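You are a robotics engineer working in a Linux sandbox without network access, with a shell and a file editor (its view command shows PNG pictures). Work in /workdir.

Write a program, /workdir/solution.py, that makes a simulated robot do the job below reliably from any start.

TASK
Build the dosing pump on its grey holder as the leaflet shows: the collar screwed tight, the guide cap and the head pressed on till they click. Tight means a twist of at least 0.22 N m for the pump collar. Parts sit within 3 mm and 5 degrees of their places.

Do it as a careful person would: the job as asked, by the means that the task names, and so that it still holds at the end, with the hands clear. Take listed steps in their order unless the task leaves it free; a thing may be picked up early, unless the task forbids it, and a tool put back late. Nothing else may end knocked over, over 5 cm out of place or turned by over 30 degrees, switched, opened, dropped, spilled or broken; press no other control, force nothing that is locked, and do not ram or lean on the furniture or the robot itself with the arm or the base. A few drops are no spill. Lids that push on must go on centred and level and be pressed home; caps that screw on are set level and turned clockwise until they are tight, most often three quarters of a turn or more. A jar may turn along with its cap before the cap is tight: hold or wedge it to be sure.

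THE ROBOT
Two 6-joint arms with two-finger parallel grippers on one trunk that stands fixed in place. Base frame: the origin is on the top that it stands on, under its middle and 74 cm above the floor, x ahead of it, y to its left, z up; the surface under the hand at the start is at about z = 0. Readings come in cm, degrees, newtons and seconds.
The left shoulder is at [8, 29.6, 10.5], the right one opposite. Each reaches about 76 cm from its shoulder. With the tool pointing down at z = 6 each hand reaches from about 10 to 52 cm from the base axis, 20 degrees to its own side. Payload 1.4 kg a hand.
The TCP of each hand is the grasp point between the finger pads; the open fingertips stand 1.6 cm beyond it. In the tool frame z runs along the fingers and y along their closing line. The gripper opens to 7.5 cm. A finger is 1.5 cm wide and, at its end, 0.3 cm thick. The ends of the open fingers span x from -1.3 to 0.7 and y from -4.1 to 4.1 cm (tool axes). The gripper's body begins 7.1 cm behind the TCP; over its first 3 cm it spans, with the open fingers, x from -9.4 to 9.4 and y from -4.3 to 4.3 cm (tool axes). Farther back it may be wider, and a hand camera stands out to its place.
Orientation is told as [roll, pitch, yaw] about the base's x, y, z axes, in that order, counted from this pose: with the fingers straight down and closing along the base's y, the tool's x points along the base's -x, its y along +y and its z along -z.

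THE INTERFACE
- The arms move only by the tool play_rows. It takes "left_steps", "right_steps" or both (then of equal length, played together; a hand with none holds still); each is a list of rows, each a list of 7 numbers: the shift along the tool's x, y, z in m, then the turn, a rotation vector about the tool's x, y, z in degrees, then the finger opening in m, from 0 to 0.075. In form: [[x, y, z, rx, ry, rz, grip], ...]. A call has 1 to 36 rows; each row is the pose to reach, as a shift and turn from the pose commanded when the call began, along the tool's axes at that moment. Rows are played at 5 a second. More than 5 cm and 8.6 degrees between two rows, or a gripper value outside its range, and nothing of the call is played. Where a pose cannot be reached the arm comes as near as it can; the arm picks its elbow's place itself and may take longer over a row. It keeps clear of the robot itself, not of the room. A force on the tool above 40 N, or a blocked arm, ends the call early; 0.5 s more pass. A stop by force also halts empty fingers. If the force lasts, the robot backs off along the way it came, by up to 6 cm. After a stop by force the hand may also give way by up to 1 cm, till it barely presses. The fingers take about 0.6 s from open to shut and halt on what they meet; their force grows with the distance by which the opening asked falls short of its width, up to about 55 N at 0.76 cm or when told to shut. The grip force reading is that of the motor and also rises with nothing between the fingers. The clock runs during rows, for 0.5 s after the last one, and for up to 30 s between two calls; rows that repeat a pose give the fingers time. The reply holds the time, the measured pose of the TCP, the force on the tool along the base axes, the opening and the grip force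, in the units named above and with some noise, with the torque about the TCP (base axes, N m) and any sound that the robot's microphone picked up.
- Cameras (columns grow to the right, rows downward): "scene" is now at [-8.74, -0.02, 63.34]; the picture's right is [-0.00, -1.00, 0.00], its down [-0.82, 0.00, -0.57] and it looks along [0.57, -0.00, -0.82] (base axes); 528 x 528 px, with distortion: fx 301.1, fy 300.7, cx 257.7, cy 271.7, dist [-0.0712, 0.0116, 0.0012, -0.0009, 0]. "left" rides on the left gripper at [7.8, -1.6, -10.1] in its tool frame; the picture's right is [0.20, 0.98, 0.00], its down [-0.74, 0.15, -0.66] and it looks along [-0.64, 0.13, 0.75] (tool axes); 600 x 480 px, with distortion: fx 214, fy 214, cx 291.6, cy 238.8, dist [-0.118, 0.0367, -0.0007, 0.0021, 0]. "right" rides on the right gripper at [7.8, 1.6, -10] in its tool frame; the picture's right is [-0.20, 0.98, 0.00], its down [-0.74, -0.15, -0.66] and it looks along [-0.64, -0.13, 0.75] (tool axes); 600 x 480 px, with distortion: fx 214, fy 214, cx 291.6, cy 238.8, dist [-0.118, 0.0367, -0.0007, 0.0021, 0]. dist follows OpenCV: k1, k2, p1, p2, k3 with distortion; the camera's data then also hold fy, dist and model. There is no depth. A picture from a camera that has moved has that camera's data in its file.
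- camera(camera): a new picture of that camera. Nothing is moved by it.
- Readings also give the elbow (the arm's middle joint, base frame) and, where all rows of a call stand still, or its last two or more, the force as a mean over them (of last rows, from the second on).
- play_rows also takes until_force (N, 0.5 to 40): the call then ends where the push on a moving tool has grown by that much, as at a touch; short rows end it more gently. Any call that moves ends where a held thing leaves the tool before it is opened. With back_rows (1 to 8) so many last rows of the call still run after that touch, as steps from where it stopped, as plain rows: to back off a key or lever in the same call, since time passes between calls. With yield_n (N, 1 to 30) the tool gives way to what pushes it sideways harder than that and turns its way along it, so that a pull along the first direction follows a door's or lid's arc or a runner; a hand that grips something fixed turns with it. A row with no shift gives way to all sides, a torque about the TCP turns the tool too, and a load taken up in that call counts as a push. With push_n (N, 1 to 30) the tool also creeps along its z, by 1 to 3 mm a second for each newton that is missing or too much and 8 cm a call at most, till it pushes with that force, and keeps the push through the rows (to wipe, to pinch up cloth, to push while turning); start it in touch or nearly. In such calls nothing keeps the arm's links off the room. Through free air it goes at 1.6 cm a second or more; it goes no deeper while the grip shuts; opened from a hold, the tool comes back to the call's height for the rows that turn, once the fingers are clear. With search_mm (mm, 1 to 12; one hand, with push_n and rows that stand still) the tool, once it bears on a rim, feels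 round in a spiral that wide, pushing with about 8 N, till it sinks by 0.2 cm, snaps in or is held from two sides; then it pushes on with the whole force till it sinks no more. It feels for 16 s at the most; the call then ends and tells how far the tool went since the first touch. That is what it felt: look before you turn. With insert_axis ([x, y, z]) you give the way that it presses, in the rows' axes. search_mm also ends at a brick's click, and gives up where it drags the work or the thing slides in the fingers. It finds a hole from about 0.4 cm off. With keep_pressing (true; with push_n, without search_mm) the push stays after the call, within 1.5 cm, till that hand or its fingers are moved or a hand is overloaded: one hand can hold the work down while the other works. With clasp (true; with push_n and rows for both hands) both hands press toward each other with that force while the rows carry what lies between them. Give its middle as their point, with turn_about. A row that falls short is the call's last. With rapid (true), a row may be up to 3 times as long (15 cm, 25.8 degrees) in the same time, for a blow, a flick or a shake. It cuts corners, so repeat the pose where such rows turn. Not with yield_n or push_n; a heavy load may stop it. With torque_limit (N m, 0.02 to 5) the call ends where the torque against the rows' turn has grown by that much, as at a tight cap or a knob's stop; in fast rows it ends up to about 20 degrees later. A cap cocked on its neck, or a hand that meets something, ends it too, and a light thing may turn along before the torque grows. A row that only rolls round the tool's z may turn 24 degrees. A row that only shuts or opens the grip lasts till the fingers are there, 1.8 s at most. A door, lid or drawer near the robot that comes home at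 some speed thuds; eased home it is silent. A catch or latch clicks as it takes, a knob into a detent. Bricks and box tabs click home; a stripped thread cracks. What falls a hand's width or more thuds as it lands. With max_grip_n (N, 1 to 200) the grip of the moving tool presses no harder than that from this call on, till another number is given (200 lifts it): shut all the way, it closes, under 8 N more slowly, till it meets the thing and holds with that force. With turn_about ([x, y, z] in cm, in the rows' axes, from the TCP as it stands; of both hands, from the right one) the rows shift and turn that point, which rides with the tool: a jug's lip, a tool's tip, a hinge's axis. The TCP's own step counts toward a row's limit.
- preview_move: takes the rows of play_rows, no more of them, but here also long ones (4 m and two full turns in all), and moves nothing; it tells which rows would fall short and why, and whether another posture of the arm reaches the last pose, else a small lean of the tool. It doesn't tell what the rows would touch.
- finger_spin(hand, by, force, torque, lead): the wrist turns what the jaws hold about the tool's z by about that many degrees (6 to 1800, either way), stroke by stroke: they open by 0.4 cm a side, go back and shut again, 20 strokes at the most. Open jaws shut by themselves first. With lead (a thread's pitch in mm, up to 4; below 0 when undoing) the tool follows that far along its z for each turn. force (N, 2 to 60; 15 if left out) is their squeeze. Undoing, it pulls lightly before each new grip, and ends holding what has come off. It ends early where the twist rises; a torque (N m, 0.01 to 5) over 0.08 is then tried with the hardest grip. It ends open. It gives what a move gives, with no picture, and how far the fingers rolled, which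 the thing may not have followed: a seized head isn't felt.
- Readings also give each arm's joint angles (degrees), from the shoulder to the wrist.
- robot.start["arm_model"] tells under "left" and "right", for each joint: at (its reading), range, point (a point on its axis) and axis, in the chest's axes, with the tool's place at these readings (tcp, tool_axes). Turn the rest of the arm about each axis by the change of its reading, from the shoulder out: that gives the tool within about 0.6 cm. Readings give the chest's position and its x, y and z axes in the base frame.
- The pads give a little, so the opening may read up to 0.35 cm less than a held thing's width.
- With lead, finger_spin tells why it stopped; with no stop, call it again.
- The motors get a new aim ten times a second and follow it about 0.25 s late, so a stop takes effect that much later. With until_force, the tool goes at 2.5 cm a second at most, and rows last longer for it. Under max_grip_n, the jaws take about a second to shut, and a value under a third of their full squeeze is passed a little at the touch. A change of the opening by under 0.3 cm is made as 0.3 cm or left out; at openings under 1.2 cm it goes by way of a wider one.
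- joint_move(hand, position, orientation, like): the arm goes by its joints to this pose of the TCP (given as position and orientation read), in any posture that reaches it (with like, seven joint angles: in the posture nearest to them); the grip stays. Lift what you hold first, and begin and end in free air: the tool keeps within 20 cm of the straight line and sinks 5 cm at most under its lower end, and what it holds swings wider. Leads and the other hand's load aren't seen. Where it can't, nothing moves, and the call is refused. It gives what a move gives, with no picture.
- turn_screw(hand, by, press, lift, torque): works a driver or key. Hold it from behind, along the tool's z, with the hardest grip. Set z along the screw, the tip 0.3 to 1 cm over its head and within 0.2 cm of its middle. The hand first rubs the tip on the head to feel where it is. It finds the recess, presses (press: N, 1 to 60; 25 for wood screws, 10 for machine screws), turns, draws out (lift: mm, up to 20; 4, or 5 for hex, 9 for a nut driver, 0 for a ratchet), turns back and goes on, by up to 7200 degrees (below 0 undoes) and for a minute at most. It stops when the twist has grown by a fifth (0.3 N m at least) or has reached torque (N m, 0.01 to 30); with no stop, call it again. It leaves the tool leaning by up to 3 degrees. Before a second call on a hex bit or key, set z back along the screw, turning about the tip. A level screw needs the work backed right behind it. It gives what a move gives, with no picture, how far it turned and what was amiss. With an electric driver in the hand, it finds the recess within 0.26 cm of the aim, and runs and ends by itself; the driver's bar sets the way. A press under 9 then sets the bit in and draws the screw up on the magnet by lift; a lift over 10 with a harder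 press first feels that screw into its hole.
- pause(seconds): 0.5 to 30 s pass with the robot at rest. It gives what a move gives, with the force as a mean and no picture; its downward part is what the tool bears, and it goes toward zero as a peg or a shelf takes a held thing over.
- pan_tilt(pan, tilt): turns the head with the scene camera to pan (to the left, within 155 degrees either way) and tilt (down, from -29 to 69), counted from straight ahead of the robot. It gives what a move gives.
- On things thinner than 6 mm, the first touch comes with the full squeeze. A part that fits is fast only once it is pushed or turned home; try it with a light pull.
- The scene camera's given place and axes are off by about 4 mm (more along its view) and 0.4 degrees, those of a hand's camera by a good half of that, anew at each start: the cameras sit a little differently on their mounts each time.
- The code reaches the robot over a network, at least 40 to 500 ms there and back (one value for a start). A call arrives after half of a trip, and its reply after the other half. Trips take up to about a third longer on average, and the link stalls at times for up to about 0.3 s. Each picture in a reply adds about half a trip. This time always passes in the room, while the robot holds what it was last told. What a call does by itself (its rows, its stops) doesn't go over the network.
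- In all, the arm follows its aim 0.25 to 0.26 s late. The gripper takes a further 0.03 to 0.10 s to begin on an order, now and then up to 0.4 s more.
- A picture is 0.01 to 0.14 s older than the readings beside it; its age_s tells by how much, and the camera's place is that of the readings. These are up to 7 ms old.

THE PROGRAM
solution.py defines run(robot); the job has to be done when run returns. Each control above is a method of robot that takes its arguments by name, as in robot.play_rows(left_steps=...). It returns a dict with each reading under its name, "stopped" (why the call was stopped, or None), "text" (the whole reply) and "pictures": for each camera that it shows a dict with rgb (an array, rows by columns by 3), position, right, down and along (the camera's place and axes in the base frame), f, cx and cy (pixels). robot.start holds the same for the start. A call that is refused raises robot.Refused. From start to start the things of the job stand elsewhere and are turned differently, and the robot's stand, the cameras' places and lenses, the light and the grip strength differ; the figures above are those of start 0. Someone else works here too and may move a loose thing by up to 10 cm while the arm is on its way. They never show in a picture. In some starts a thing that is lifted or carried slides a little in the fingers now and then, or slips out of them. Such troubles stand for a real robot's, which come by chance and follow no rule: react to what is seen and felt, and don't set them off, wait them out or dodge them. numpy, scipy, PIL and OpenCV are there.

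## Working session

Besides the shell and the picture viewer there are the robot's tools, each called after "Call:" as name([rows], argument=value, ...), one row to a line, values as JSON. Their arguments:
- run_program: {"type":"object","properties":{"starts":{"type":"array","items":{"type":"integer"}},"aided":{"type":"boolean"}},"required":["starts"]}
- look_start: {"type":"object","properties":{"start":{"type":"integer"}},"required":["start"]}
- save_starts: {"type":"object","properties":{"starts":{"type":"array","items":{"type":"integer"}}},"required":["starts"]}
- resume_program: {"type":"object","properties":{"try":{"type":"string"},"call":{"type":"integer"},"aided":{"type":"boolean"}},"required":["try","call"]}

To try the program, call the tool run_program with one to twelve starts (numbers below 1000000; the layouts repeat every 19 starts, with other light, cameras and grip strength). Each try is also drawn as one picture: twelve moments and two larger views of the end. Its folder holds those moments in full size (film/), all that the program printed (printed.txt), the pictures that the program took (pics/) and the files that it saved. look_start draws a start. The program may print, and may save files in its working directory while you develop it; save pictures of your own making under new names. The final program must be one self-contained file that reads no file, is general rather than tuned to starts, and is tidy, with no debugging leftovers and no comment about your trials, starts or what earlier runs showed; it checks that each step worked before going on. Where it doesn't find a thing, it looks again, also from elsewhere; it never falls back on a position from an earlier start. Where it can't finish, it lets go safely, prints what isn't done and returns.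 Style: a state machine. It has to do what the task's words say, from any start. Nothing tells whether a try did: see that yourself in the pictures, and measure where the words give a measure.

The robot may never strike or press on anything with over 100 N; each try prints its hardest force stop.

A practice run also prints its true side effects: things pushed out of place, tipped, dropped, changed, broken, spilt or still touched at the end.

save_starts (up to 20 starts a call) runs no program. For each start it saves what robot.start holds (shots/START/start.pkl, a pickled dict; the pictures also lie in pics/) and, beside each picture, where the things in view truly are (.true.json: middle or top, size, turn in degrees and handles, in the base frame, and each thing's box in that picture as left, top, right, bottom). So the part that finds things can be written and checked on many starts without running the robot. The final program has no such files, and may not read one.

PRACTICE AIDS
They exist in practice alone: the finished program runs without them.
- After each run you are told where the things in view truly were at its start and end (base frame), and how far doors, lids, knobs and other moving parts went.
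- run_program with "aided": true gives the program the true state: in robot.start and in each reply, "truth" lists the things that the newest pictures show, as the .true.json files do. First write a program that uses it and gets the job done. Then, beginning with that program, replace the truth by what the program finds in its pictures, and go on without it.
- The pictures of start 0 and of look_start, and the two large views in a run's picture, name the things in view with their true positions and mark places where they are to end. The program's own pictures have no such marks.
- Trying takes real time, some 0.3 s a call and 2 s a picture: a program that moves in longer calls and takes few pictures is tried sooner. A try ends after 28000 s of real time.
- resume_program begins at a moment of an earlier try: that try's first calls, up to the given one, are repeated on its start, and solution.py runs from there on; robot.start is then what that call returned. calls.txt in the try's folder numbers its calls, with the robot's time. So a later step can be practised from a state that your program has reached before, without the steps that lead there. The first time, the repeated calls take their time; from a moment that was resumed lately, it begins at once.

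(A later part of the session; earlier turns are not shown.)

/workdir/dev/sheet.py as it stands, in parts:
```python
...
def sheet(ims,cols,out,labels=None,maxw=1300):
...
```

```bash
cd /workdir && ls runs/043_start203/pics | wc -l; ls runs/043_start203/pics | tail -90 | tr '\n' ' '; echo; ls runs/043_start205/pics | tail -50 | tr '\n' ' '; cat dev/lib.py; cat dev/scatter.py; cat src/e_arms.py | sed -n 1,330p
```

```text
590
603_left.json 603_left.png 606_right.json 606_right.png 608_right.json 608_right.png 610_right.json 610_right.png 612_right.json 612_right.png 616_left.json 616_left.png 620_right.json 620_right.png 621_left.json 621_left.png 624_scene.json 624_scene.png 625_scene.json 625_scene.png 627_left.json 627_left.png 629_left.json 629_left.png 631_left.json 631_left.png 633_left.json 633_left.png 636_right.json 636_right.png 638_right.json 638_right.png 640_right.json 640_right.png 642_right.json 642_right.png 646_left.json 646_left.png 650_right.json 650_right.png 651_left.json 651_left.png 654_scene.json 654_scene.png 655_scene.json 655_scene.png 657_left.json 657_left.png 659_left.json 659_left.png 661_left.json 661_left.png 663_left.json 663_left.png 666_right.json 666_right.png 668_right.json 668_right.png 670_right.json 670_right.png 672_right.json 672_right.png 676_right.json 676_right.png 679_right.json 679_right.png 680_left.json 680_left.png 683_scene.json 683_scene.png 684_scene.json 684_scene.png 686_left.json 686_left.png 688_left.json 688_left.png 690_left.json 690_left.png 692_left.json 692_left.png 695_right.json 695_right.png 697_right.json 697_right.png 699_right.json 699_right.png 701_right.json 701_right.png 705_left.json 705_left.png 
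605_right.json 605_right.png 606_left.json 606_left.png 607_right.json 607_right.png 609_left.json 609_left.png 610_right.json 610_right.png 612_left.json 612_left.png 613_right.json 613_right.png 617_left.json 617_left.png 618_right.json 618_right.png 620_left.json 620_left.png 621_right.json 621_right.png 624_left.json 624_left.png 625_right.json 625_right.png 627_left.json 627_left.png 628_right.json 628_right.png 631_left.json 631_left.png 632_right.json 632_right.png 634_left.json 634_left.png 635_right.json 635_right.png 637_left.json 637_left.png 638_right.json 638_right.png 649_left.json 649_left.png 650_right.json 650_right.png 653_left.json 653_left.png 654_right.json 654_right.png import os,glob,sys,pickle,json
sys.path.insert(0,'/workdir/dev')
for _f in sorted(glob.glob(os.environ.get('SRC','/workdir/src')+'/*.py')): exec(compile(open(_f).read(),_f,'exec'))
from sheet import sheet,pics
np.set_printoptions(precision=2,suppress=True,linewidth=200)
TP=np.array([(x,y,0.) for x in np.arange(10,50,1.5) for y in np.arange(-32,30,1.5)])
TN={'gasket':'gasket','pump barrel':'barrel','valve ball':'ball','ball cage':'cage','pump spring':'spring','piston':'piston','pump collar':'collar','guide cap':'cap','pump head':'head'}
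def true_bodies(things):
    B={}
    for t in things:
        if t['name'] in TN:
            n=TN[t['name']]; p=np.array(t['centre'],float); p[2]=t['foot_top_z'][0] if n!='ball' else p[2]-.8
            R=about_z(t['yaw']) if n=='head' else np.eye(3)
            if n=='head': p-=R[:,0]*2.5
            B[n]=Body(n,Pose(p,R))
    return B
def overlay(view,bodies,zoom=3,box=None,span=2,pad=15):
    o=Outline(view,bodies); im=np.clip(view.colour*150,0,255).astype(np.uint8)
    if not len(o.uv): return im
    off,w=o.measure(view,span)
    if box is None: box=np.r_[np.maximum(o.uv.min(0)-pad,0),np.minimum(o.uv.max(0)+pad,view.size)].astype(int)
    if zoom>20: zoom=zoom/max(box[2]-box[0],box[3]-box[1])
    im=cv2.resize(im[box[1]:box[3],box[0]:box[2]],None,fx=zoom,fy=zoom,interpolation=cv2.INTER_CUBIC)
    for uv,n,d,k in zip(o.uv,o.normal,off,w):
        a=(uv-box[:2]+.5)*zoom-.5; b=(uv+n*d-box[:2]+.5)*zoom-.5
        cv2.circle(im,tuple((a*8).astype(int)),10,(0,255,0) if k>.12 and abs(d)<1 else (255,0,255),-1,cv2.LINE_AA,3)
        if k>.12: cv2.line(im,tuple((a*8).astype(int)),tuple((b*8).astype(int)),(255,255,0),1,cv2.LINE_AA,3)
    return im[::-1,::-1] if view.f[0]<260 else im
def dims(views,bodies,span=2.5,acc=None,show=True):
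    acc={} if acc is None else acc
    for v in views:
        o=Outline(v,bodies,1.5)
        if not len(o.uv): continue
        off,w=o.measure(v,span)
        for k in np.flatnonzero(w>.2):
            b=bodies[o.owner[k]]; s=b.solids[o.solid[k]]; F=b.pose*s.frame; L=F.to_local(o.points[k])
            if isinstance(s,Lathe):
                r=np.hypot(*L[:2]); on=np.abs(s.a-[r,L[2]]).max(1)<1e-6
                key=(b.name,int(o.solid[k]),'circ' if on.any() else 'side',round(r,2),round(L[2],2) if on.any() else -1)
                D=np.array([[L[0]/r,L[1]/r,0],[0,0,1]])@F.R.T
            elif isinstance(s,Hull): continue
            elif 0:
                e=[0 if abs(L[a]-s.ends[0,a])<1e-6 else 1 if abs(L[a]-s.ends[1,a])<1e-6 else -1 for a in range(3)]
                a=0 if e[0]>=0 else 1
                if e[2]<0: continue
                key=(b.name,int(o.solid[k]),'xy'[a],round(abs(L[a]),2),round(L[2],2)); D=np.array([np.eye(3)[a]*np.sign(L[a]),[0,0,1]])@F.R.T
            else:
                key=(b.name,0,'ball',s.radius,-1); D=np.array([unit(L),[0,0,0]])@F.R.T
            J=(v.project(o.points[k]+1e-3*D)-o.uv[k])@o.normal[k]*1e3
            acc.setdefault(key,[]).append((J[0],J[1],off[k],w[k]))
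    if show:
        for key in sorted(acc):
            A=np.array(acc[key])
            if len(A)<12: continue
            x=np.zeros(2)
            for _ in range(5):
                ww=A[:,3]/(1+((A[:,2]-A[:,:2]@x)/.5)**2); H=(A[:,:2].T*ww)@A[:,:2]+np.eye(2)*30
                x=np.linalg.solve(H,(A[:,:2].T*ww)@A[:,2])
            print(*key,len(A),'dr,dz',x,'sd',np.sqrt(np.diag(np.linalg.inv(H))))
    return acc
def tool_of(log,i,c):
    for j in range(i,-1,-1):
        r=log[j][2]
        if c+'_position' in r: return Pose(r[c+'_position'],tool_axes(*r[c+'_orientation'])),r
def records(path):
    f=open(path,'rb')
    while True:
        try: yield from pickle.load(f)
        except (EOFError,pickle.UnpicklingError): return
def load(run,ck=None):
    d=sorted(glob.glob(f'/workdir/runs/{run}*' if not run.endswith('/') else f'/workdir/runs/{run}'))[0]; log={n:(name,k,r) for n,name,k,r in records(d+'/log.pkl')}
    cks=sorted(int(f.split('/')[-1][:-4]) for f in glob.glob(d+'/ck/*.pkl'))
    job=pickle.load(open(f'{d}/ck/{ck if ck is not None else cks[-1]}.pkl','rb'))[0]
    return log,job
def view_at(log,job,n):
    name,k,r=log[n]; c=k['camera']; v=View(r['pictures'][c],TP)
    if c!='scene':
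        a=[a for a in job.arms if a.hand==c][0]; rd=next((log[m][2] for m in range(n,0,-1) if m in log and c+'_opening' in log[m][2]),job.link.reading); v.joints=a.chain.solve(Pose(rd[c+'_position'],tool_axes(*rd[c+'_orientation']))); v.pose=a.pose_at(v.joints)*a.mount
        o=next((log[m][2][c+'_opening'] for m in range(n,0,-1) if m in log and c+'_opening' in log[m][2]),7.5); v.fingers=Fingers(v,a.mount,o)
    return v
def raw(log,ns,out='/workdir/view/a.png',cols=3,box=None,zoom=1):
    ims=[]
    for n in ns:
        c=log[n][1]['camera']; im=log[n][2]['pictures'][c]['rgb']; im=im if c=='scene' else im[::-1,::-1]
        if box: im=im[box[1]:box[3],box[0]:box[2]]
        ims.append(cv2.resize(np.ascontiguousarray(im),None,fx=zoom,fy=zoom,interpolation=cv2.INTER_CUBIC))
    sheet(ims,cols,out,[f"{n} {log[n][1]['camera']}" for n in ns])
def truth_of_start(s):
    th={}
    for c in ['scene','left','right']:
        for t in json.load(open(f'/workdir/shots/{s%19}/pics/000_{c}.true.json'))['things']: th.setdefault(t['name'],t)
    return th
def job_at(log,job,n):
    m=next(m for m in range(n,0,-1) if m in log and 'left_position' in log[m][2]); job.link.reading=log[m][2]
    c=log[n][1]['camera']; v=View(log[n][2]['pictures'][c],TP); v.camera=c
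    if c!='scene':
        a=[a for a in job.arms if a.hand==c][0]; v.joints=a.q; v.pose=a.pose*a.mount; v.fingers=Fingers(v,a.mount,a.opening)
    return v
def draw_bodies(v,bodies,posts=()):
    im=np.clip(v.colour*150,0,255).astype(np.uint8)
    for b in bodies:
        for c in b.clouds[:3]:
            uv=v.project(c); uv=uv[uv[:,0]>-9e3].astype(np.int32)
            if len(uv): cv2.polylines(im,[cv2.convexHull(uv)],True,(255,255,0),1)
    for p in posts:
        a=np.linspace(0,6.28,20); c=np.array([p.frame.p+[p.radius*np.cos(t),p.radius*np.sin(t),z] for t in a for z in(0,p.top)])
        uv=v.project(c); uv=uv[uv[:,0]>-9e3].astype(np.int32)
        if len(uv): cv2.polylines(im,[cv2.convexHull(uv)],True,(255,0,255),1)
    return im
class Replay:
    class Refused(Exception): pass
    def __init__(s,log,n): s.log,s.n=log,n
    def __getattr__(s,name):
        def f(**k):
            while True:
                s.n+=1; nm,kk,r=s.log[s.n]
                if nm==name and kk.get('camera')==k.get('camera'): return r
                if 'left_position' in r: s.job.link.reading=r
        return f
def replay(run,n,log=None):
    log=log or load(run+'/',0)[0]
    job,state,truth=pickle.load(open(f'/workdir/runs/{run}/ck/{n}.pkl','rb')); job.link.robot=Replay(log,n); job.link.robot.job=job
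    return job
def states(run,pat):
    import re
    return [(int(n),s) for n,s in re.findall(r'== (\d+) t=\S+ cpu=\S+ ('+pat+r')\n',open(f'/workdir/runs/{run}/out.txt').read())]
_replay=replay
def upgrade(job):
    for a in job.arms:
        if not hasattr(a,'learnt'): a.learnt=np.zeros(6)
    if not hasattr(job,'brought'): job.brought=False
    return job
def replay(run,n,log=None): return upgrade(_replay(run,n,log))
_upgrade=upgrade
def upgrade(job):
    b=job.bench
    for body in b.fixed+list(b.loose.values())+([job.held] if job.held else []): body.solids=SHAPES[body.name]
    if job.grasp is not None and len(job.grasp)<len(Grasp._fields): job.grasp=Grasp(*job.grasp)
    return _upgrade(job)
def ck(run,n): return upgrade(pickle.load(open(f'/workdir/runs/{run}/ck/{n}.pkl','rb'))[0])
def true_at(job,run,name):
    h=job.bench.holder.pose.p; return true_bodies(truth_of_start(int(run[9:])).values())[name].pose.p+h-np.array([28 if h[0]<30.5 else 33,-5 if h[1]<-2.5 else 0,0])
_upgrade2=upgrade
def upgrade(job):
    if not hasattr(job,'dropped'): job.dropped=False
    return _upgrade2(job)
_upgrade3=upgrade
def upgrade(job):
    if not hasattr(job,'probe'): job.probe=0
    return _upgrade3(job)
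"""practice only: drops each part on the way to the pump, to see how parts land and to practise finding them"""
from harness import *
def scatter(robot,names=None,seed=0):
    rng=np.random.default_rng(seed)
    job=drive(robot,stop=lambda j,n:n=='find',quiet=True); px=G['px']; px.log=open('log.pkl','ab'); out=sys.stdout; sys.stdout=open('out.txt','a',buffering=1); res=[]
    for step in STEPS:
        if names and step.part not in names: continue
        job.todo=[step]+[s for s in STEPS if s is not step]; job.setbacks=0; job.grasp=None; st=job.find
        try:
            for _ in range(8):
                st=st()
                if st.__name__=='carry': break
            else: continue
            a=job.arm; call=job.link.call; k=int(rng.integers(3,10))
            def cut(control,**kw):
                if control=='play_rows':
                    rows=kw[a.hand+'_steps'][:k+2]
                    for r in rows[k:]: r[6]=job.grasp.opening/100
                    kw[a.hand+'_steps']=rows
                return call(control,**kw)
            job.link.call=cut
            try: job.travel(a,job.tool_for(job.on_axis(step.over+2.5)))
            except Setback as e: print(e)
            del job.link.call; a.command=a.read_pose; a.anchor(); z=(a.pose*job.in_hand).p; job.held=None; a.set_grip(7.5); a.rise(3); job.park_both(); job.link.view('scene')
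            res.append(f'{step.part} k{k} from {z} {true_of(step.part)}')
        except Setback as e: res.append(f'{step.part} {e}'); job.held=None
    job.todo=list(STEPS); job.setbacks=0; job.grasp=None; job.brought=False; job.park_both(); save_job(job,'find'); res.append(f'ck {px.n}')
    try: job.look_around()
    except Setback: pass
    px.log.close(); sys.stdout=out; print(*res,sep='\n')

def rescue(robot,run,n,names):
    """practice only: rights the named fallen parts and puts them down again"""
    names=list(names); lib.PATIENCE=3
    def begin(job):
        name=names.pop(0); job.todo=[UPRIGHT[name]]+[s for s in STEPS if s.part!=name]; job.dropped=True; job.setbacks=0; job.failed=[]; job.grasp=job.held=None; job.brought=False; job.bench.loose.pop(name,None)
    carry=lib.Job.carry
    def carry_(job):
        if job.step.tilt or not job.gripping: return carry(job)
        job.put_down(); print('RIGHTED',job.step.part,true_of(job.step.part))
        return nxt(job)
    def nxt(job):
        if not names: job.park_both(); return None
        begin(job); return job.find
    carry_.__name__='carry'; lib.Job.carry=carry_
    gu=lib.Job.give_up
    lib.Job.give_up=lambda job:(gu(job),nxt(job))[1]
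    drive(robot,resume=(run,n),state='find',setup=begin,quiet=True)

def butter(robot,names,seed=0):
    """practice only: the whole job, with the named parts let fall once on their way"""
    names=set(names); rng=np.random.default_rng(seed); lib.PATIENCE=9; carry=lib.Job.carry
    def carry_(job):
        if job.step.part not in names or job.step.tilt or not job.gripping or not job.fits_on(job.arm,job.in_hand,2.5): return carry(job)
        names.discard(job.step.part); a=job.arm; call=job.link.call; job.brought=True
        def cut(control,**kw):
            if control=='play_rows':
                n=len(kw[a.hand+'_steps']); k=int(rng.integers(2,max(3,n-5))); rows=kw[a.hand+'_steps'][:k+2]
                for r in rows[k:]: r[6]=job.grasp.opening/100
                kw[a.hand+'_steps']=rows
            return call(control,**kw)
        job.link.call=cut
        try: job.travel(a,job.tool_for(job.on_axis(job.step.over+2.5)))
        except Setback as e: pass
        del job.link.call; a.command=a.read_pose; a.anchor(); up(a); a.set_grip(0); job.link.view('scene')
        raise Setback(f'LET FALL {true_of(job.step.part)}')
    carry_.__name__='carry'; lib.Job.carry=carry_
    drive(robot,quiet=True)
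def up(a):
    try: a.rise(2)
    except Setback: pass


# ---------------------------------------------------------------- the arms

TABLE_POINTS = np.array(list(itertools.product(np.arange(10, 50, 1.5), np.arange(-32, 30, 1.5), [0.0])))


class Setback(Exception):
    """A step did not go as planned."""


TROUBLE = (Setback, ArithmeticError, LookupError, ValueError)


class Link:
    """The robot and its newest readings."""

    def __init__(self, robot):
        self.robot, self.reading, self.clicked = robot, robot.start, False

    def call(self, control, **arguments):
        try:
            reply = getattr(self.robot, control)(**arguments)
        except self.robot.Refused as refusal:
            raise Setback(f"{control} was refused: {refusal}") from refusal
        if "left_position" in reply:
            self.reading = reply
        heard = " ".join(line for line in reply["text"].splitlines() if line.startswith("heard"))
        self.clicked |= "snap" in heard or "click" in heard
        return reply

    def view(self, camera):
        view = View(self.call("camera", camera=camera)["pictures"][camera], TABLE_POINTS)
        view.camera = camera
        return view


class Chain:
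    """The joints of one arm as the robot's own model gives them."""

    def __init__(self, model, chest):
        self.used = [i for i, (low, high) in enumerate(model["range"]) if high > low]
        self.zero, self.range = (np.array(model[key])[self.used] for key in ("at", "range"))
        self.points = np.array(model["point"])[self.used] + chest
        self.axes = unit(np.array(model["axis"])[self.used])
        self.end = Pose(np.add(model["tcp"], chest), squared_up(np.transpose(model["tool_axes"])))

    def frames(self, q):
        """The tool's pose, and a point and the axis of each joint."""
        link, points, axes = Pose(), [], []
        for angle, point, axis in zip(np.radians(q - self.zero), self.points, self.axes):
            points.append(link.to_world(point))
            axes.append(link.R @ axis)
            rotation = turn(axis * angle)
            link = link * Pose(point - rotation @ point, rotation)
        return link * self.end, np.array(points), np.array(axes)

    def tool(self, q):
        return self.frames(q)[0]

    def jacobian(self, q):
        tool, points, axes = self.frames(q)
        return tool, np.vstack([np.cross(axes, tool.p - points).T, axes.T])

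    def solve(self, pose, seed=None):
        """Joint angles, whatever their ranges, that give the pose or come near it."""
        if seed is None:
            swing = bearing(pose.p - self.points[0]) - bearing(self.end.p - self.points[0])
            seed = self.zero + np.eye(6)[0] * self.axes[0, 2] * wrap(swing)
        q, weights = np.array(seed, float), np.array([1, 1, 1, 20, 20, 20.0])
        for _ in range(25):
            tool, jacobian = self.jacobian(q)
            miss, jacobian = tool.step_to(pose) * weights, jacobian * weights[:, None]
            if np.linalg.norm(miss) < 2e-3:
                break
            step = np.linalg.solve(jacobian.T @ jacobian + 0.5 * np.eye(6), jacobian.T @ miss)
            q += np.degrees(step * min(1, 0.5 / np.abs(step).max()))
        return q


def eased(count):
    """Shares of a way, for so many rows, that begin and end gently."""
    t = np.arange(1, count + 1) / count
    return (t + t * t * (3 - 2 * t)) / 2


class Arm:
    """One arm with its camera. Poses are true ones, as far as pictures have corrected the readings."""

    # Degrees by which each joint trails its command: unloaded, and for each cm of lever that the hand's weight has.
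    FRICTION = np.array([0.33, 0.03, 0.07, 0.72, 0.47, 0.5])
    LOAD_FRICTION = np.array([0.0, 0.035, 0.035, 0.038, 0.0, 0.0])
    SAG = np.array([0.0, -0.08, -0.16, -0.05, 0.0, 0.0])
    STIFFNESS = np.array([80.0, 80.0, 80.0, 10.0, 10.0, 10.0])
    WIDEST = 7.5

    def __init__(self, link, hand):
        self.link, self.hand = link, hand
        start = link.reading
        self.chain = Chain(start["arm_model"][hand], start["chest position"])
        self.offsets, self.base_shift, self.drift = np.zeros(6), np.zeros(3), np.zeros(6)
        self.learnt = np.zeros(6)
        self.command, self.grip = self.read_pose, min(self.opening, self.WIDEST)
        self.mount = self.command.inverse() * View(start["pictures"][hand], TABLE_POINTS).stated

    def read(self, name):
        return self.link.reading[f"{self.hand}_{name}"]

    @property
    def read_pose(self):
        return Pose(self.read("position"), tool_axes(*self.read("orientation")))

    @property
    def opening(self):
        return self.read("opening")

    @property
    def q(self):
        return self.chain.solve(self.read_pose, np.array(self.read("joint angles"))[self.chain.used])

    @property
    def pose(self):
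        return self.pose_at(self.q)

    def holds(self, width):
        return self.grip == 0 and -0.45 < self.opening - width < 0.3

    def pose_at(self, q):
        return self.chain.tool(q + self.offsets).shifted(self.base_shift).stepped(self.drift)

    @property
    def lag(self):
        """How far friction holds each joint from its command."""
        q = self.q
        return self.chain.solve(self.command, q) - q - self.SAG

    def friction(self, q):
        tool, pivots, axes = self.chain.frames(q)
        levers = (np.cross(tool.to_world([0, 0, -10]) - pivots, UP) * axes).sum(1)
        return self.FRICTION + self.LOAD_FRICTION * np.abs(levers) + np.clip(self.learnt, -0.25, 0.35)

    def joints_for(self, pose, seed=None, margin=2.5):
        """The joint readings at a pose, or None if it is out of reach."""
        q = self.chain.solve(pose.stepped(-self.drift).shifted(-self.base_shift), seed) - self.offsets
        low, high = self.chain.range.T
        there = np.abs(self.pose_at(q).step_to(pose)).max() < 0.003
        return q if there and (q > low + margin).all() and (q < high - margin).all() else None

    def reaches(self, pose, rise):
        """Whether the tool gets to a pose, and to some way above it, with room to spare."""
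        postures = (self.joints_for(pose.shifted(UP * z), margin=4.0) for z in (0, rise))
        return all(q is not None and self.own_room(q) > 0 for q in postures)

    def leeway(self, pose):
        """How far, at a pose, all joints stay from their limits; 0 if that is too little."""
        q = self.joints_for(pose, margin=8.0)
        return 0.0 if q is None else np.abs(self.chain.range.T - q).min()

    def own_room(self, q):
        """How far the open hand is from where the robot stops it for its own base and upper arm."""
        tool, (base, shoulder, elbow, *_), _ = self.chain.frames(q)
        return min(cKDTree(np.linspace(a, b, 12)).query(tool.to_world(OPEN_HAND))[0].min() - keep
                   for a, b, keep in ((base * [1, 1, 0], base + 4 * UP, 8.2), (shoulder, elbow, 6.0)))

    def heading_to(self, point):
        return bearing(point - self.chain.points[0])

    def look(self):
        view = self.link.view(self.hand)
        view.joints, view.pose = self.q, self.pose * self.mount
        view.fingers = Fingers(view, self.mount, self.opening)
        return view

    def trust(self, view):
        """Take over where a fitted picture says that the hand is."""
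        self.drift = np.zeros(6)
        self.drift = self.pose_at(view.joints).step_to(view.pose * self.mount.inverse())

    def find_mount(self):
        """Find how the camera sits on the hand, from the fingers in its picture."""
        view = self.look()
        view.pose, view.hidden[int(0.6 * view.size[1]):] = self.mount, 1
        fingers = Body("fingers", Pose(), finger_solids(self.opening))
        shifts = {(view, fingers): Outline(view, [fingers]).best_shift(view, 12)}
        fit([view], [fingers], [Prior(view, self.mount, 0.3, 0.25)], (4, 3, 2, 2), shifts)
        self.mount = view.pose

    def calibrate(self, views, landmark):
        """Find the joints' offsets from pictures that were fitted to a landmark."""
        def misses(x):
            self.offsets, self.base_shift = x[:6], x[6:]
            rows = [x / np.r_[np.full(6, 3.0), 0.5, 0.5, 0.15]]
            for view in views:
                error = self.pose_at(view.joints) * self.mount * view.pose.inverse()
                rows += [(error.to_world(landmark) - landmark) / 0.12, np.degrees(turn_vector(error.R)) / 0.35]
            return np.concatenate(rows)

        self.drift = np.zeros(6)
        return np.abs(misses(least_squares(misses, np.zeros(9), loss="soft_l1", diff_step=1e-3, x_scale=1.0).x)).max()

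    def anchor(self):
        """Command the pose that is read. Rows count from the command, which a stop leaves unknown."""
        pose = self.read_pose
        with contextlib.suppress(Setback):
            self.link.call("joint_move", hand=self.hand, position=self.read("position"),
                           orientation=self.read("orientation"), like=self.read("joint angles"))
            self.command = pose

    def play(self, aims, **options):
        """Play rows through the aims, which are poses as the robot reads them."""
        for first in range(0, len(aims), 36):
            chunk, start = aims[first:first + 36], self.command
            steps = [self.command.inverse() * aim for aim in chunk]
            rows = [np.r_[s.p / 100, np.degrees(turn_vector(s.R)), self.grip / 100].tolist() for s in steps]
            reply = self.link.call("play_rows", **{f"{self.hand}_steps": rows}, **options)
            if reply["stopped"] or "out of reach" in reply["text"]:
                self.command = self.read_pose
                self.anchor()
                short = min(np.linalg.norm(pose.p - chunk[-1].p) for pose in (start, self.command))
                if short > 2.0 and not reply["stopped"]:
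                    raise Setback(f"the {self.hand} arm fell short")
                break
            self.command = chunk[-1]
        return reply

    def follow(self, path, hold=2, load=None, **options):
        """Move through joint readings, each command leading its joint by what friction takes.

        load is a force, in newtons, that the tool is to put on what it touches at the end.
        """
        here, way, aims = self.q, np.zeros(6), []
        lag = np.clip(self.lag, -self.friction(here) - 0.6, self.friction(here) + 0.6)
        stuck = np.where(np.abs(path[-1] - here) < 0.8, lag, 0)
        for q in path:
            moved = np.abs(q - here) > 0.1
            way, here = np.where(moved, np.sign(q - here), way), np.where(moved, q, here)
            aims.append(here + self.SAG + np.where(way, way * np.maximum(self.friction(q), way * stuck), 0.5 * lag))
        if load is not None:
            aims.append(aims[-1] + np.degrees(self.chain.jacobian(here)[1][:3].T @ load / 100 / self.STIFFNESS))
        reply = self.play(self._spaced(aims) + [self.chain.tool(aims[-1])] * hold, **options)
        if load is None and not options and not reply["stopped"]:
            self.learnt += 0.15 * np.clip(way * self.lag - self.friction(here), -0.4, 0.4) * np.abs(way)
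        return reply

    def move(self, path, **options):
        """Follow a path in free air. Near its own body the robot may have bent the last command unannounced."""
        if (np.abs(self.lag) > self.friction(self.q) + 0.7).any():
            self.anchor()
        return self.follow(path, **options)

    def _spaced(self, aims):
        poses, last = [], self.chain.solve(self.command, self.q)
        for q in aims:
            step = self.chain.tool(last).step_to(self.chain.tool(q))
            count = int(max(np.linalg.norm(step[:3]) / 4.6, np.degrees(np.linalg.norm(step[3:])) / 8.0)) + 1
            poses += [self.chain.tool(last + (q - last) * (i + 1) / count) for i in range(count)]
            last = q
        return poses

    def line(self, goal, pace):
        """Joint readings along the straight way to a pose, pace cm apart."""
        start, q, path = self.pose, self.q, []
        step = start.step_to(goal)
        length = max(np.linalg.norm(step[:3]), np.degrees(np.linalg.norm(step[3:])) / 4)
        for share in eased(int(length / pace) + 2):
            q = self.joints_for(start.stepped(step * share), q, margin=1.2)
            if q is None:
                raise Setback(f"the {self.hand} hand cannot reach {np.round(goal.p)}")
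            path.append(q)
        return path

    def slide(self, goal, pace=1.5, **options):
        return self.move(self.line(goal, pace), **options)

    def rise(self, height):
        return self.slide(self.pose.shifted(UP * height))

    def nudge(self, point, goal, axes, joints, **options):
        """Bring a point of the tool frame to a goal, along some base axes and by some joints alone."""
        q, here = self.q, self.pose.to_world(point)
        _, pivots, directions = self.chain.frames(q + self.offsets)
        levers = np.cross(directions, here - pivots).T[np.ix_(axes, joints)]
        step = np.zeros(6)
        step[joints] = np.degrees(np.linalg.pinv(levers) @ (goal - here)[axes])
        return self.move([q + step * share for share in eased(int(np.abs(step).max() / 0.5) + 1)], **options)

    def trim(self, point, goal):
        """Take out what friction has left of a sideways miss, with the wrist, whose levers are short."""
        for _ in range(4):
            if np.linalg.norm((self.pose.to_world(point) - goal)[:2]) > 0.055:
                self.nudge(point, goal, [0, 1], [3, 4, 5])

    def settle(self, goal, tolerance=0.2):
        """Take out what is left of a miss in height."""
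        for _ in range(3):
            if abs(self.pose.p[2] - goal.p[2]) > tolerance:
                self.nudge(np.zeros(3), goal.p, [2], [1])

    def set_grip(self, opening, force=None):
        self.grip = float(np.clip(opening, 0.0, self.WIDEST))
        return self.play([self.command] * 2, **({"max_grip_n": force} if force else {}))
```

```bash
cd /workdir && ls runs/043_start203/pics | grep png | sed -n 195,245p | tr '\n' ' '; echo; ls runs/043_start205/pics | grep png | tail -90 | tr '\n' ' '; cat dev/sheet.py; cat src/c_sight.py | sed -n 1,400p
```

```text
479_right.png 480_left.png 481_left.png 482_right.png 484_right.png 485_left.png 487_right.png 488_left.png 490_right.png 491_left.png 494_right.png 495_left.png 497_right.png 498_left.png 506_right.png 507_left.png 510_right.png 511_left.png 514_scene.png 516_right.png 518_right.png 520_right.png 522_right.png 530_right.png 531_left.png 535_scene.png 536_scene.png 539_left.png 541_left.png 543_left.png 545_left.png 548_right.png 550_right.png 552_right.png 554_right.png 558_right.png 561_right.png 562_left.png 565_scene.png 566_scene.png 568_left.png 570_left.png 572_left.png 574_left.png 577_right.png 579_right.png 581_right.png 583_right.png 587_right.png 590_right.png 591_left.png 
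435_right.png 436_left.png 439_right.png 440_left.png 443_right.png 444_left.png 446_right.png 447_left.png 449_right.png 450_left.png 452_right.png 453_left.png 455_right.png 456_left.png 458_right.png 459_left.png 468_right.png 469_left.png 472_right.png 473_left.png 476_scene.png 478_right.png 480_right.png 482_right.png 484_right.png 493_scene.png 494_scene.png 496_left.png 498_left.png 500_left.png 502_left.png 505_right.png 507_right.png 509_right.png 511_right.png 515_right.png 517_right.png 519_right.png 521_right.png 523_right.png 536_scene.png 537_scene.png 539_left.png 541_left.png 543_left.png 546_left.png 549_right.png 551_right.png 553_right.png 555_right.png 559_right.png 561_right.png 563_right.png 565_right.png 567_right.png 572_right.png 574_left.png 577_left.png 579_left.png 591_scene.png 593_left.png 595_left.png 597_left.png 599_left.png 604_left.png 605_right.png 606_left.png 607_right.png 609_left.png 610_right.png 612_left.png 613_right.png 617_left.png 618_right.png 620_left.png 621_right.png 624_left.png 625_right.png 627_left.png 628_right.png 631_left.png 632_right.png 634_left.png 635_right.png 637_left.png 638_right.png 649_left.png 650_right.png 653_left.png 654_right.png import sys,pickle,cv2,numpy as np
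def pics(run):
    log=pickle.load(open(f'/workdir/runs/{run}/log.pkl','rb'))
    return log,[(i,c,p) for i,(n,k,r) in enumerate(log) if n=='camera' for c,p in r['pictures'].items()]
def sheet(ims,cols,out,labels=None,maxw=1300):
    ims=[np.ascontiguousarray(i) for i in ims]
    if labels:
        for im,l in zip(ims,labels): cv2.putText(im,str(l),(3,16),0,0.55,(255,255,0),2)
    h=max(i.shape[0] for i in ims);w=max(i.shape[1] for i in ims)
    ims=[cv2.copyMakeBorder(i,0,h-i.shape[0],0,w-i.shape[1],0) for i in ims]
    while len(ims)%cols: ims.append(ims[0]*0)
    im=np.vstack([np.hstack(ims[r:r+cols]) for r in range(0,len(ims),cols)])[...,::-1]
    k=min(1,maxw/im.shape[1],(1.1e6/im.shape[0]/im.shape[1])**.5)
    cv2.imwrite(out,cv2.resize(im,None,fx=k,fy=k,interpolation=cv2.INTER_AREA) if k<1 else im)


# ---------------------------------------------------------------- pictures

PAINTS = ("wood", "grey", "black", "white", "pale", "steel", "red", "blue", "hand")
NOTHING = -1
SWELL = {"spring": 2.0}


def ramp(x, low, high):
    return np.clip((x - low) / (high - low), 0.0, 1.0)


def blur(image, pixels):
    return cv2.GaussianBlur(np.asarray(image, np.float32), (0, 0), pixels)


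def ripple_of(colour):
    light = colour.mean(-1)
    return blur(np.abs(light - blur(light, 1.5)), 1.2)


def sample(image, uv):
    uv = np.asarray(uv, np.float32)
    flat = uv.reshape(-1, 2)
    width = 1024
    padded = np.resize(flat, (-(-len(flat) // width) * width, 2)).reshape(-1, width, 2)
    got = cv2.remap(image, padded, None, cv2.INTER_LINEAR, borderMode=cv2.BORDER_REPLICATE)
    return got.reshape((-1,) + image.shape[2:])[:len(flat)].reshape(uv.shape[:-1] + image.shape[2:])


def paint_match(paint, colour):
    """How well colours (1, 1, 1 is the table's) fit a paint, from 0 to 1."""
    r, g, b = colour[..., 0], colour[..., 1], colour[..., 2]
    light = (r + g + b) / 3
    warm, rosy = (r - b) / (light + 0.05), (r - g) / (light + 0.05)
    if paint == "red":
        return ramp(rosy, 0.6, 1.1) * ramp((g - b) / (light + 0.05), 0.3, 0.15)
    if paint == "blue":
        return ramp(-warm, 0.35, 0.7)
    if paint == "wood":
        return ramp(warm, 0.25, 0.55) * ramp((g - b) / (light + 0.05), 0.06, 0.16)
    plain = ramp(np.abs(warm), 0.5, 0.25)
    if paint == "black":
        return ramp(light, 0.6, 0.35) * ramp(np.abs(r - b), 0.25, 0.12)
    if paint in ("grey", "hand"):
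        return plain * ramp(light, 1.35, 1.1)
    if paint in ("white", "pale"):
        return plain * ramp(light, 0.5, 0.8)
    return ramp(np.ptp(colour, axis=-1) / (light + 0.05), 0.9, 0.45)


class View:
    """One picture with its lens, its colours scaled by the table's, and its camera's pose."""

    def __init__(self, picture, table_points):
        self.f = np.array([picture["f"], picture.get("fy", picture["f"])])
        self.centre = np.array([picture["cx"], picture["cy"]])
        self.dist = np.array(picture.get("dist", np.zeros(5)), float)
        axes = np.column_stack([picture["right"], picture["down"], picture["along"]])
        self.stated = self.pose = Pose(picture["position"], squared_up(axes))
        rgb = cv2.GaussianBlur(np.asarray(picture["rgb"], np.float32), (0, 0), 0.6)
        self.size = np.array(rgb.shape[1::-1])
        self.hidden = np.zeros(rgb.shape[:2], np.float32)
        self.colour = rgb / self._table_colour(rgb, table_points)
        self.ripple = ripple_of(self.colour)

    def _table_colour(self, rgb, table_points):
        uv = self.project(table_points)
        seen = sample(rgb, uv[self.shows(uv)]) if self.shows(uv).sum() > 30 else rgb[::8, ::8].reshape(-1, 3)
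        light = seen.mean(1)
        plain = seen[(np.ptp(seen, axis=1) < 0.25 * light) & (light > 0.6 * np.percentile(light, 75))]
        return np.median(plain if len(plain) else seen, axis=0).astype(np.float32)

    def project(self, points):
        c = self.pose.to_local(points)
        x, y = np.moveaxis(c[..., :2] / np.maximum(c[..., 2:], 1e-3), -1, 0)
        r2 = np.minimum(x * x + y * y, 9.0)
        k1, k2, p1, p2, k3 = self.dist
        gain = 1 + r2 * (k1 + r2 * (k2 + r2 * k3))
        u = x * gain + 2 * p1 * x * y + p2 * (r2 + 2 * x * x)
        v = y * gain + p1 * (r2 + 2 * y * y) + 2 * p2 * x * y
        return np.where(c[..., 2:] > 0.5, np.stack([u, v], -1) * self.f + self.centre, -1e4)

    def rays(self, uv):
        lens = np.array([[self.f[0], 0, self.centre[0]], [0, self.f[1], self.centre[1]], [0, 0, 1]])
        xy = cv2.undistortPointsIter(np.asarray(uv, float).reshape(-1, 1, 2), lens, self.dist, None, None,
                                     (cv2.TERM_CRITERIA_COUNT, 20, 0)).reshape(-1, 2)
        return unit(np.c_[xy, np.ones(len(xy))]) @ self.pose.R.T

    def hide(self, body):
        self.hidden[silhouette(self, body.clouds, 2)] = 1

    def shows(self, uv, margin=3):
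        inside = ((uv >= margin) & (uv < self.size - 1 - margin)).all(-1)
        return inside & (sample(self.hidden, uv) < 0.5)


class Body:
    traced = True

    def __init__(self, name, pose, solids=None):
        self.name, self.pose, self.solids = name, pose, solids or SHAPES[name]

    @property
    def clouds(self):
        return [self.pose.to_world(surface_points([solid])) for solid in self.solids]


class Fingers(Body):
    """The fingers that ride with a hand camera; they only hide things."""

    name, traced = "fingers", False

    def __init__(self, view, mount, opening):
        self.view, self.offset, self.solids = view, mount.inverse(), finger_solids(opening) + [GRIPPER]

    @property
    def pose(self):
        return self.view.pose * self.offset


def cast(bodies, eye, rays):
    """For each ray the distance, body index, paint index and face of what it meets first."""
    far = np.full(len(rays), np.inf)
    who, paint, face = (np.full(len(rays), NOTHING) for _ in range(3))
    for i, body in enumerate(bodies):
        for j, solid in enumerate(body.solids):
            frame = body.pose * solid.frame
            t, side = solid.cast(frame.to_local(eye), rays @ frame.R)
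            nearer = t < far
            far[nearer], who[nearer], paint[nearer] = t[nearer], i, PAINTS.index(solid.paint)
            face[nearer] = 100 * j + side[nearer]
    return far, who, paint, face


class Outline:
    """The visible contour points of bodies in a view, with the paints on their two sides."""

    def __init__(self, view, bodies, spacing=3.0):
        eye = view.pose.p
        points, tangents, owner, solid_of = [], [], [], []
        for i, body in enumerate(bodies):
            for j, solid in enumerate(body.solids if body.traced else ()):
                frame = body.pose * solid.frame
                step = spacing * np.linalg.norm(frame.p - eye) / view.f[0]
                p, t = solid.edges(frame.to_local(eye), step)
                points.append(frame.to_world(p))
                tangents.append(t @ frame.R.T)
                owner.append(np.full(len(p), i))
                solid_of.append(np.full(len(p), j))
        self.points, self.owner, self.solid = np.vstack(points), np.concatenate(owner), np.concatenate(solid_of)
        tangents = np.vstack(tangents)
        self.uv = view.project(self.points)
        along = unit(view.project(self.points + 0.01 * tangents) - self.uv)
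        self.normal = np.c_[along[:, 1], -along[:, 0]]
        self.across = unit(np.cross(tangents, self.points - eye))
        flip = ((view.project(self.points + 0.01 * self.across) - self.uv) * self.normal).sum(1) < 0
        self.across[flip] *= -1
        self.keep(view.shows(self.uv))
        self._sort_sides(view, bodies)

    def keep(self, mask):
        for name, value in vars(self).items():
            setattr(self, name, value[mask])

    def of(self, owner):
        self.keep(self.owner == owner)
        return self

    def _sort_sides(self, view, bodies):
        """Drop hidden points and mere creases; turn the normals to point away from the owner."""
        eye = view.pose.p
        reach = np.linalg.norm(self.points - eye, axis=1)

        def beside(pixels):
            return cast(bodies, eye, unit(self.points - eye + self.across * (pixels * reach / view.f[0])[:, None]))

        a, b = beside(-0.01), beside(0.01)
        gap_a, gap_b = np.minimum(a[0] - reach, 99), np.minimum(b[0] - reach, 99)
        own_a = (a[1] == self.owner) & (np.abs(gap_a) < 0.35)
        own_b = (b[1] == self.owner) & (np.abs(gap_b) < 0.35)
        swap = own_b & ~(own_a & (a[3] // 100 == self.solid))
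        self.normal[swap] *= -1
        self.across[swap] *= -1
        self.inner, self.outer = np.where(swap, b[2], a[2]), np.where(swap, a[2], b[2])
        solid_inside = np.where(swap, b[3], a[3]) // 100
        gap_outside = np.where(swap, gap_a, gap_b)
        contour = (gap_outside > 0.6) | ((self.inner != self.outer) & (gap_outside > -0.35))
        clear = (beside(-1.5)[2] == self.inner) & (beside(1.5)[2] == self.outer)
        lying = np.array([body.pose.tilt > 60 for body in bodies])[self.owner]
        distinct = lying | (self.inner != PAINTS.index("pale"))
        self.keep((own_a | own_b) & (solid_inside == self.solid) & contour & clear & distinct)

    def plausibility(self, inside, outside):
        """How well colours on the two sides of candidate edges (points by candidates) fit the paints."""
        score = np.ones(inside.shape[:2], np.float32)
        brighter = inside.mean(-1) - outside.mean(-1)
        for inner, outer in set(zip(self.inner, self.outer)):
            rows = (self.inner == inner) & (self.outer == outer)
            paint, behind = PAINTS[inner], PAINTS[outer] if outer != NOTHING else None
            s = paint_match(paint, inside[rows])
            if behind is not None:
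                s = s * paint_match(behind, outside[rows])
            if paint == behind:
                s = s * 0.6 * ramp(brighter[rows], 0.0, 0.05)
            elif paint in ("wood", "red", "blue"):
                s = s * (1 - paint_match(paint, outside[rows]))
            elif paint in ("black", "hand"):
                s = s * ramp(-brighter[rows], 0.0, 0.1)
            elif paint == "grey" and behind is None:
                s = s * 0.6 * ramp(-brighter[rows], 0.0, 0.1)
            elif paint == "white":
                s = s * (0.25 + 0.75 * ramp(brighter[rows], 0.0, 0.05))
            score[rows] = s
        return score

    def measure(self, view, span):
        """Offset along each normal to the likeliest edge within span pixels, and its weight."""
        offsets = np.arange(-span - 2.5, span + 2.6, 0.5)
        line = self.uv[:, None] + offsets[:, None] * self.normal[:, None]
        side = self.normal[:, None, ::-1] * [1, -1]
        colour = sum(sample(view.colour, line + k * side) for k in (-1, 0, 1)) / 3
        slope = np.linalg.norm(colour[:, 5:-3] - colour[:, 3:-5], axis=-1)
        left, mid, right = slope[:, :-2], slope[:, 1:-1], slope[:, 2:]
        places = offsets[5:-5]
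        score = self.plausibility(colour[:, 1:-9], colour[:, 9:-1]) * mid / (mid + 0.08)
        score *= (mid >= left) & (mid > right) & (mid > 0.025)
        clear = sample(view.hidden, line[:, 5:-5]) < 0.5
        sharp = ramp(mid, 0.05, 0.13) * clear * (score > 0)
        outermost = np.cumprod(1 - 0.8 * np.c_[sharp[:, 1:], 0 * sharp[:, 0]][:, ::-1], axis=1)[:, ::-1]
        score *= np.where(self.inner[:, None] == PAINTS.index("steel"), sharp * outermost, clear)
        best = (score * np.exp(-0.5 * (places / (span + 0.5)) ** 2)).argmax(1)
        rows = np.arange(len(best))
        l, m, r = left[rows, best], mid[rows, best], right[rows, best]
        return places[best] + 0.25 * (l - r) / np.minimum(l - 2 * m + r, -1e-6), score[rows, best]

    def roughening(self, view, uv):
        """How much rougher the picture is inside than outside of places on a steel outline (points by places)."""
        inside, outside = (sample(view.ripple, uv + pixels * self.normal[:, None]) for pixels in (-2.5, 4))
        return (inside - outside) / (inside + outside + 0.006) * (self.inner[:, None] == PAINTS.index("steel"))

    def best_shift(self, view, span):
        """The shift in the picture, up to span pixels, at which the whole outline fits best."""
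        best = np.zeros(2)
        for reach, step in ((span, 2.0), (2.0, 1.0)) if len(self.uv) else ():
            ticks = np.arange(-reach, reach + 0.1, step)
            shifts = best + np.array(list(itertools.product(ticks, ticks)))
            uv = self.uv[:, None] + shifts
            inside = sample(view.colour, uv - 2 * self.normal[:, None])
            outside = sample(view.colour, uv + 2 * self.normal[:, None])
            contrast = np.linalg.norm(inside - outside, axis=-1)
            score = self.plausibility(inside, outside) * contrast / (contrast + 0.2) + 2 * self.roughening(view, uv)
            best = shifts[(score.mean(0) * (1 - 0.1 * (shifts ** 2).sum(1) / span ** 2)).argmax()]
        return best


class Prior:
    """A belief about a pose, alone or relative to another item's, with its spread in given axes.

    The spread of the shift is that of the pivot, a point in the item's own frame.
    """

    def __init__(self, item, pose, shift, twist, axes=None, parent=None, pivot=(0, 0, 0)):
        self.item, self.pose, self.parent, self.pivot = item, pose, parent, Pose(pivot)
        self.axes = np.eye(3) if axes is None else axes
        self.weights = 1 / np.r_[np.broadcast_to(shift, 3), np.radians(np.broadcast_to(twist, 3))]

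    def rows(self, slot):
        base = self.parent.pose if self.parent else Pose()
        weigh = self.weights[:, None] * np.kron(np.eye(2), (base.R @ self.axes).T)
        jacobian, now = np.zeros((6, 6 * len(slot))), self.item.pose * self.pivot
        for item, sign in ((self.item, 1), (self.parent, -1)):
            if item in slot:
                carry = np.eye(6)
                carry[:3, 3:] = np.cross(np.eye(3), now.p - item.pose.p).T
                jacobian[:, slot[item]] = sign * weigh @ carry
        return jacobian, weigh @ now.step_to(base * self.pose * self.pivot)


def without_swell(rows, root, pixels):
    """Weighted equations of an outline that, as a whole, may look some pixels too wide or too narrow."""
    total = root @ root + 1e-9
    rows = (rows - (1 - 1 / np.sqrt(1 + pixels ** 2 * total)) * (root ** 2 @ rows) / total) * root[:, None]
    return rows[:, :-1], rows[:, -1]


def fit(views, bodies, priors, spans=(6, 4, 2.5, 2), shifts=None):
    """Move the views and bodies that have priors until the outlines lie on the pictures' edges.

    shifts gives first guesses, as pixels for (view, body). Returns for each (view, body) the
    share of its outline that was found and how many points that outline has.
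    """
    items = list(dict.fromkeys(prior.item for prior in priors))
    slot = {item: slice(6 * i, 6 * i + 6) for i, item in enumerate(items)}
    support = dict.fromkeys(itertools.product(views, bodies), (0.0, 0))
    for span in ((0,) if shifts else ()) + tuple(spans):
        marks = []
        for view in views:
            o = Outline(view, bodies)
            if not len(o.uv):
                continue
            if span:
                offset, weight = o.measure(view, span)
            else:
                guess = np.array([shifts.get((view, bodies[i]), (np.nan, np.nan)) for i in o.owner])
                offset, weight = np.nan_to_num((guess * o.normal).sum(1)), np.isfinite(guess[:, 0]) * 0.2
            local = np.zeros_like(o.points)
            for i, body in enumerate(bodies):
                local[o.owner == i] = body.pose.to_local(o.points[o.owner == i])
            marks.append((view, o, local, o.uv + offset[:, None] * o.normal, weight))
        for _ in range(4):
            blocks = [prior.rows(slot) for prior in priors]
            for view, o, local, goal, weight in marks:
                for i, body in enumerate(bodies):
                    mine = o.owner == i
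                    if not mine.any():
                        support[view, body] = (0.0, 0)
                        continue
                    points = body.pose.to_world(local[mine])
                    uv = view.project(points)
                    miss = ((goal[mine] - uv) * o.normal[mine]).sum(1)
                    moved = view.project(points[:, None] + 1e-3 * np.eye(3)) - uv[:, None]
                    pull = (moved * o.normal[mine, None]).sum(-1) * 1e3
                    jacobian = np.zeros((len(points), 6 * len(items)))
                    for item, sign in ((body, 1), (view, -1)):
                        if item in slot:
                            jacobian[:, slot[item]] = sign * np.c_[pull, np.cross(points - item.pose.p, pull)]
                    scale = 0.3 * span if span else 50.0
                    root = np.sqrt(weight[mine] / (1 + (miss / scale) ** 2)) / 0.8
                    blocks.append(without_swell(np.c_[jacobian, miss], root, SWELL.get(body.name, 0.3)))
                    support[view, body] = (np.mean((np.abs(miss) < 1.0) & (weight[mine] > 0.12)), int(mine.sum()))
            jacobian, miss = np.vstack([b[0] for b in blocks]), np.concatenate([b[1] for b in blocks])
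            step = np.linalg.solve(jacobian.T @ jacobian, jacobian.T @ miss)
            for item in items:
                item.pose = item.pose.stepped(step[slot[item]])
    return support
```

```bash
cd /workdir/dev && cat > /tmp/w.py <<'E'
from sheet import sheet
import cv2,numpy as np
def im(run,n,c): 
    a=cv2.imread(f'/workdir/runs/{run}/pics/{n}_{c}.png')[...,::-1]
    return a if c=='scene' else a[::-1,::-1]
L=[('043_start203',522,'right'),('043_start203',552,'right'),('043_start203',554,'right'),('043_start203',558,'right'),('043_start205',515,'right'),('043_start205',523,'right')]
sheet([im(*l) for l in L],3,'/workdir/view/a.png',[str(l[1:]) for l in L])
E
PYTHONPATH=. python /tmp/w.py
```

```text
Traceback (most recent call last):
  File "/tmp/w.py", line 1, in <module>
    from sheet import sheet
  File "/workdir/dev/sheet.py", line 1, in <module>
    import sys,pickle,cv2,numpy as np
ModuleNotFoundError: No module named 'cv2'
```

View /workdir/view/a.png

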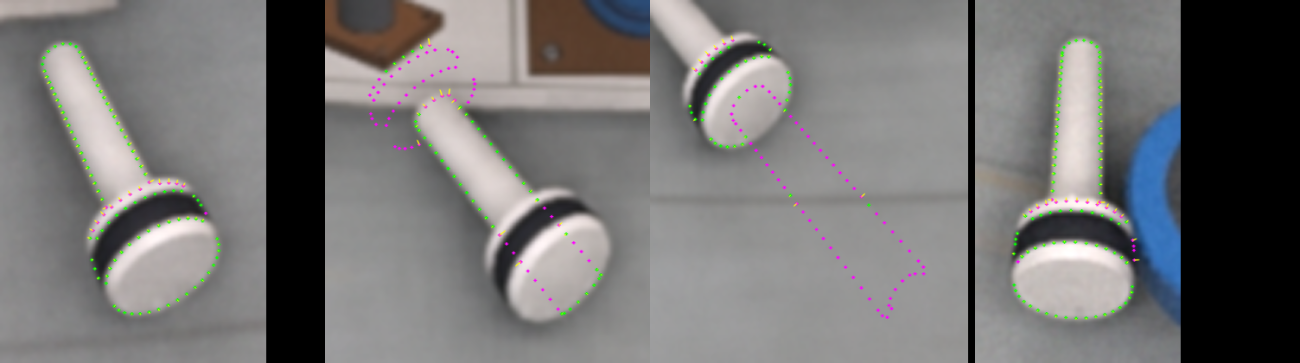

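```bash
cd /workdir/dev && PYTHONPATH=.:$PYTHONPATH python /tmp/w.py
```

```text
(no output)
```

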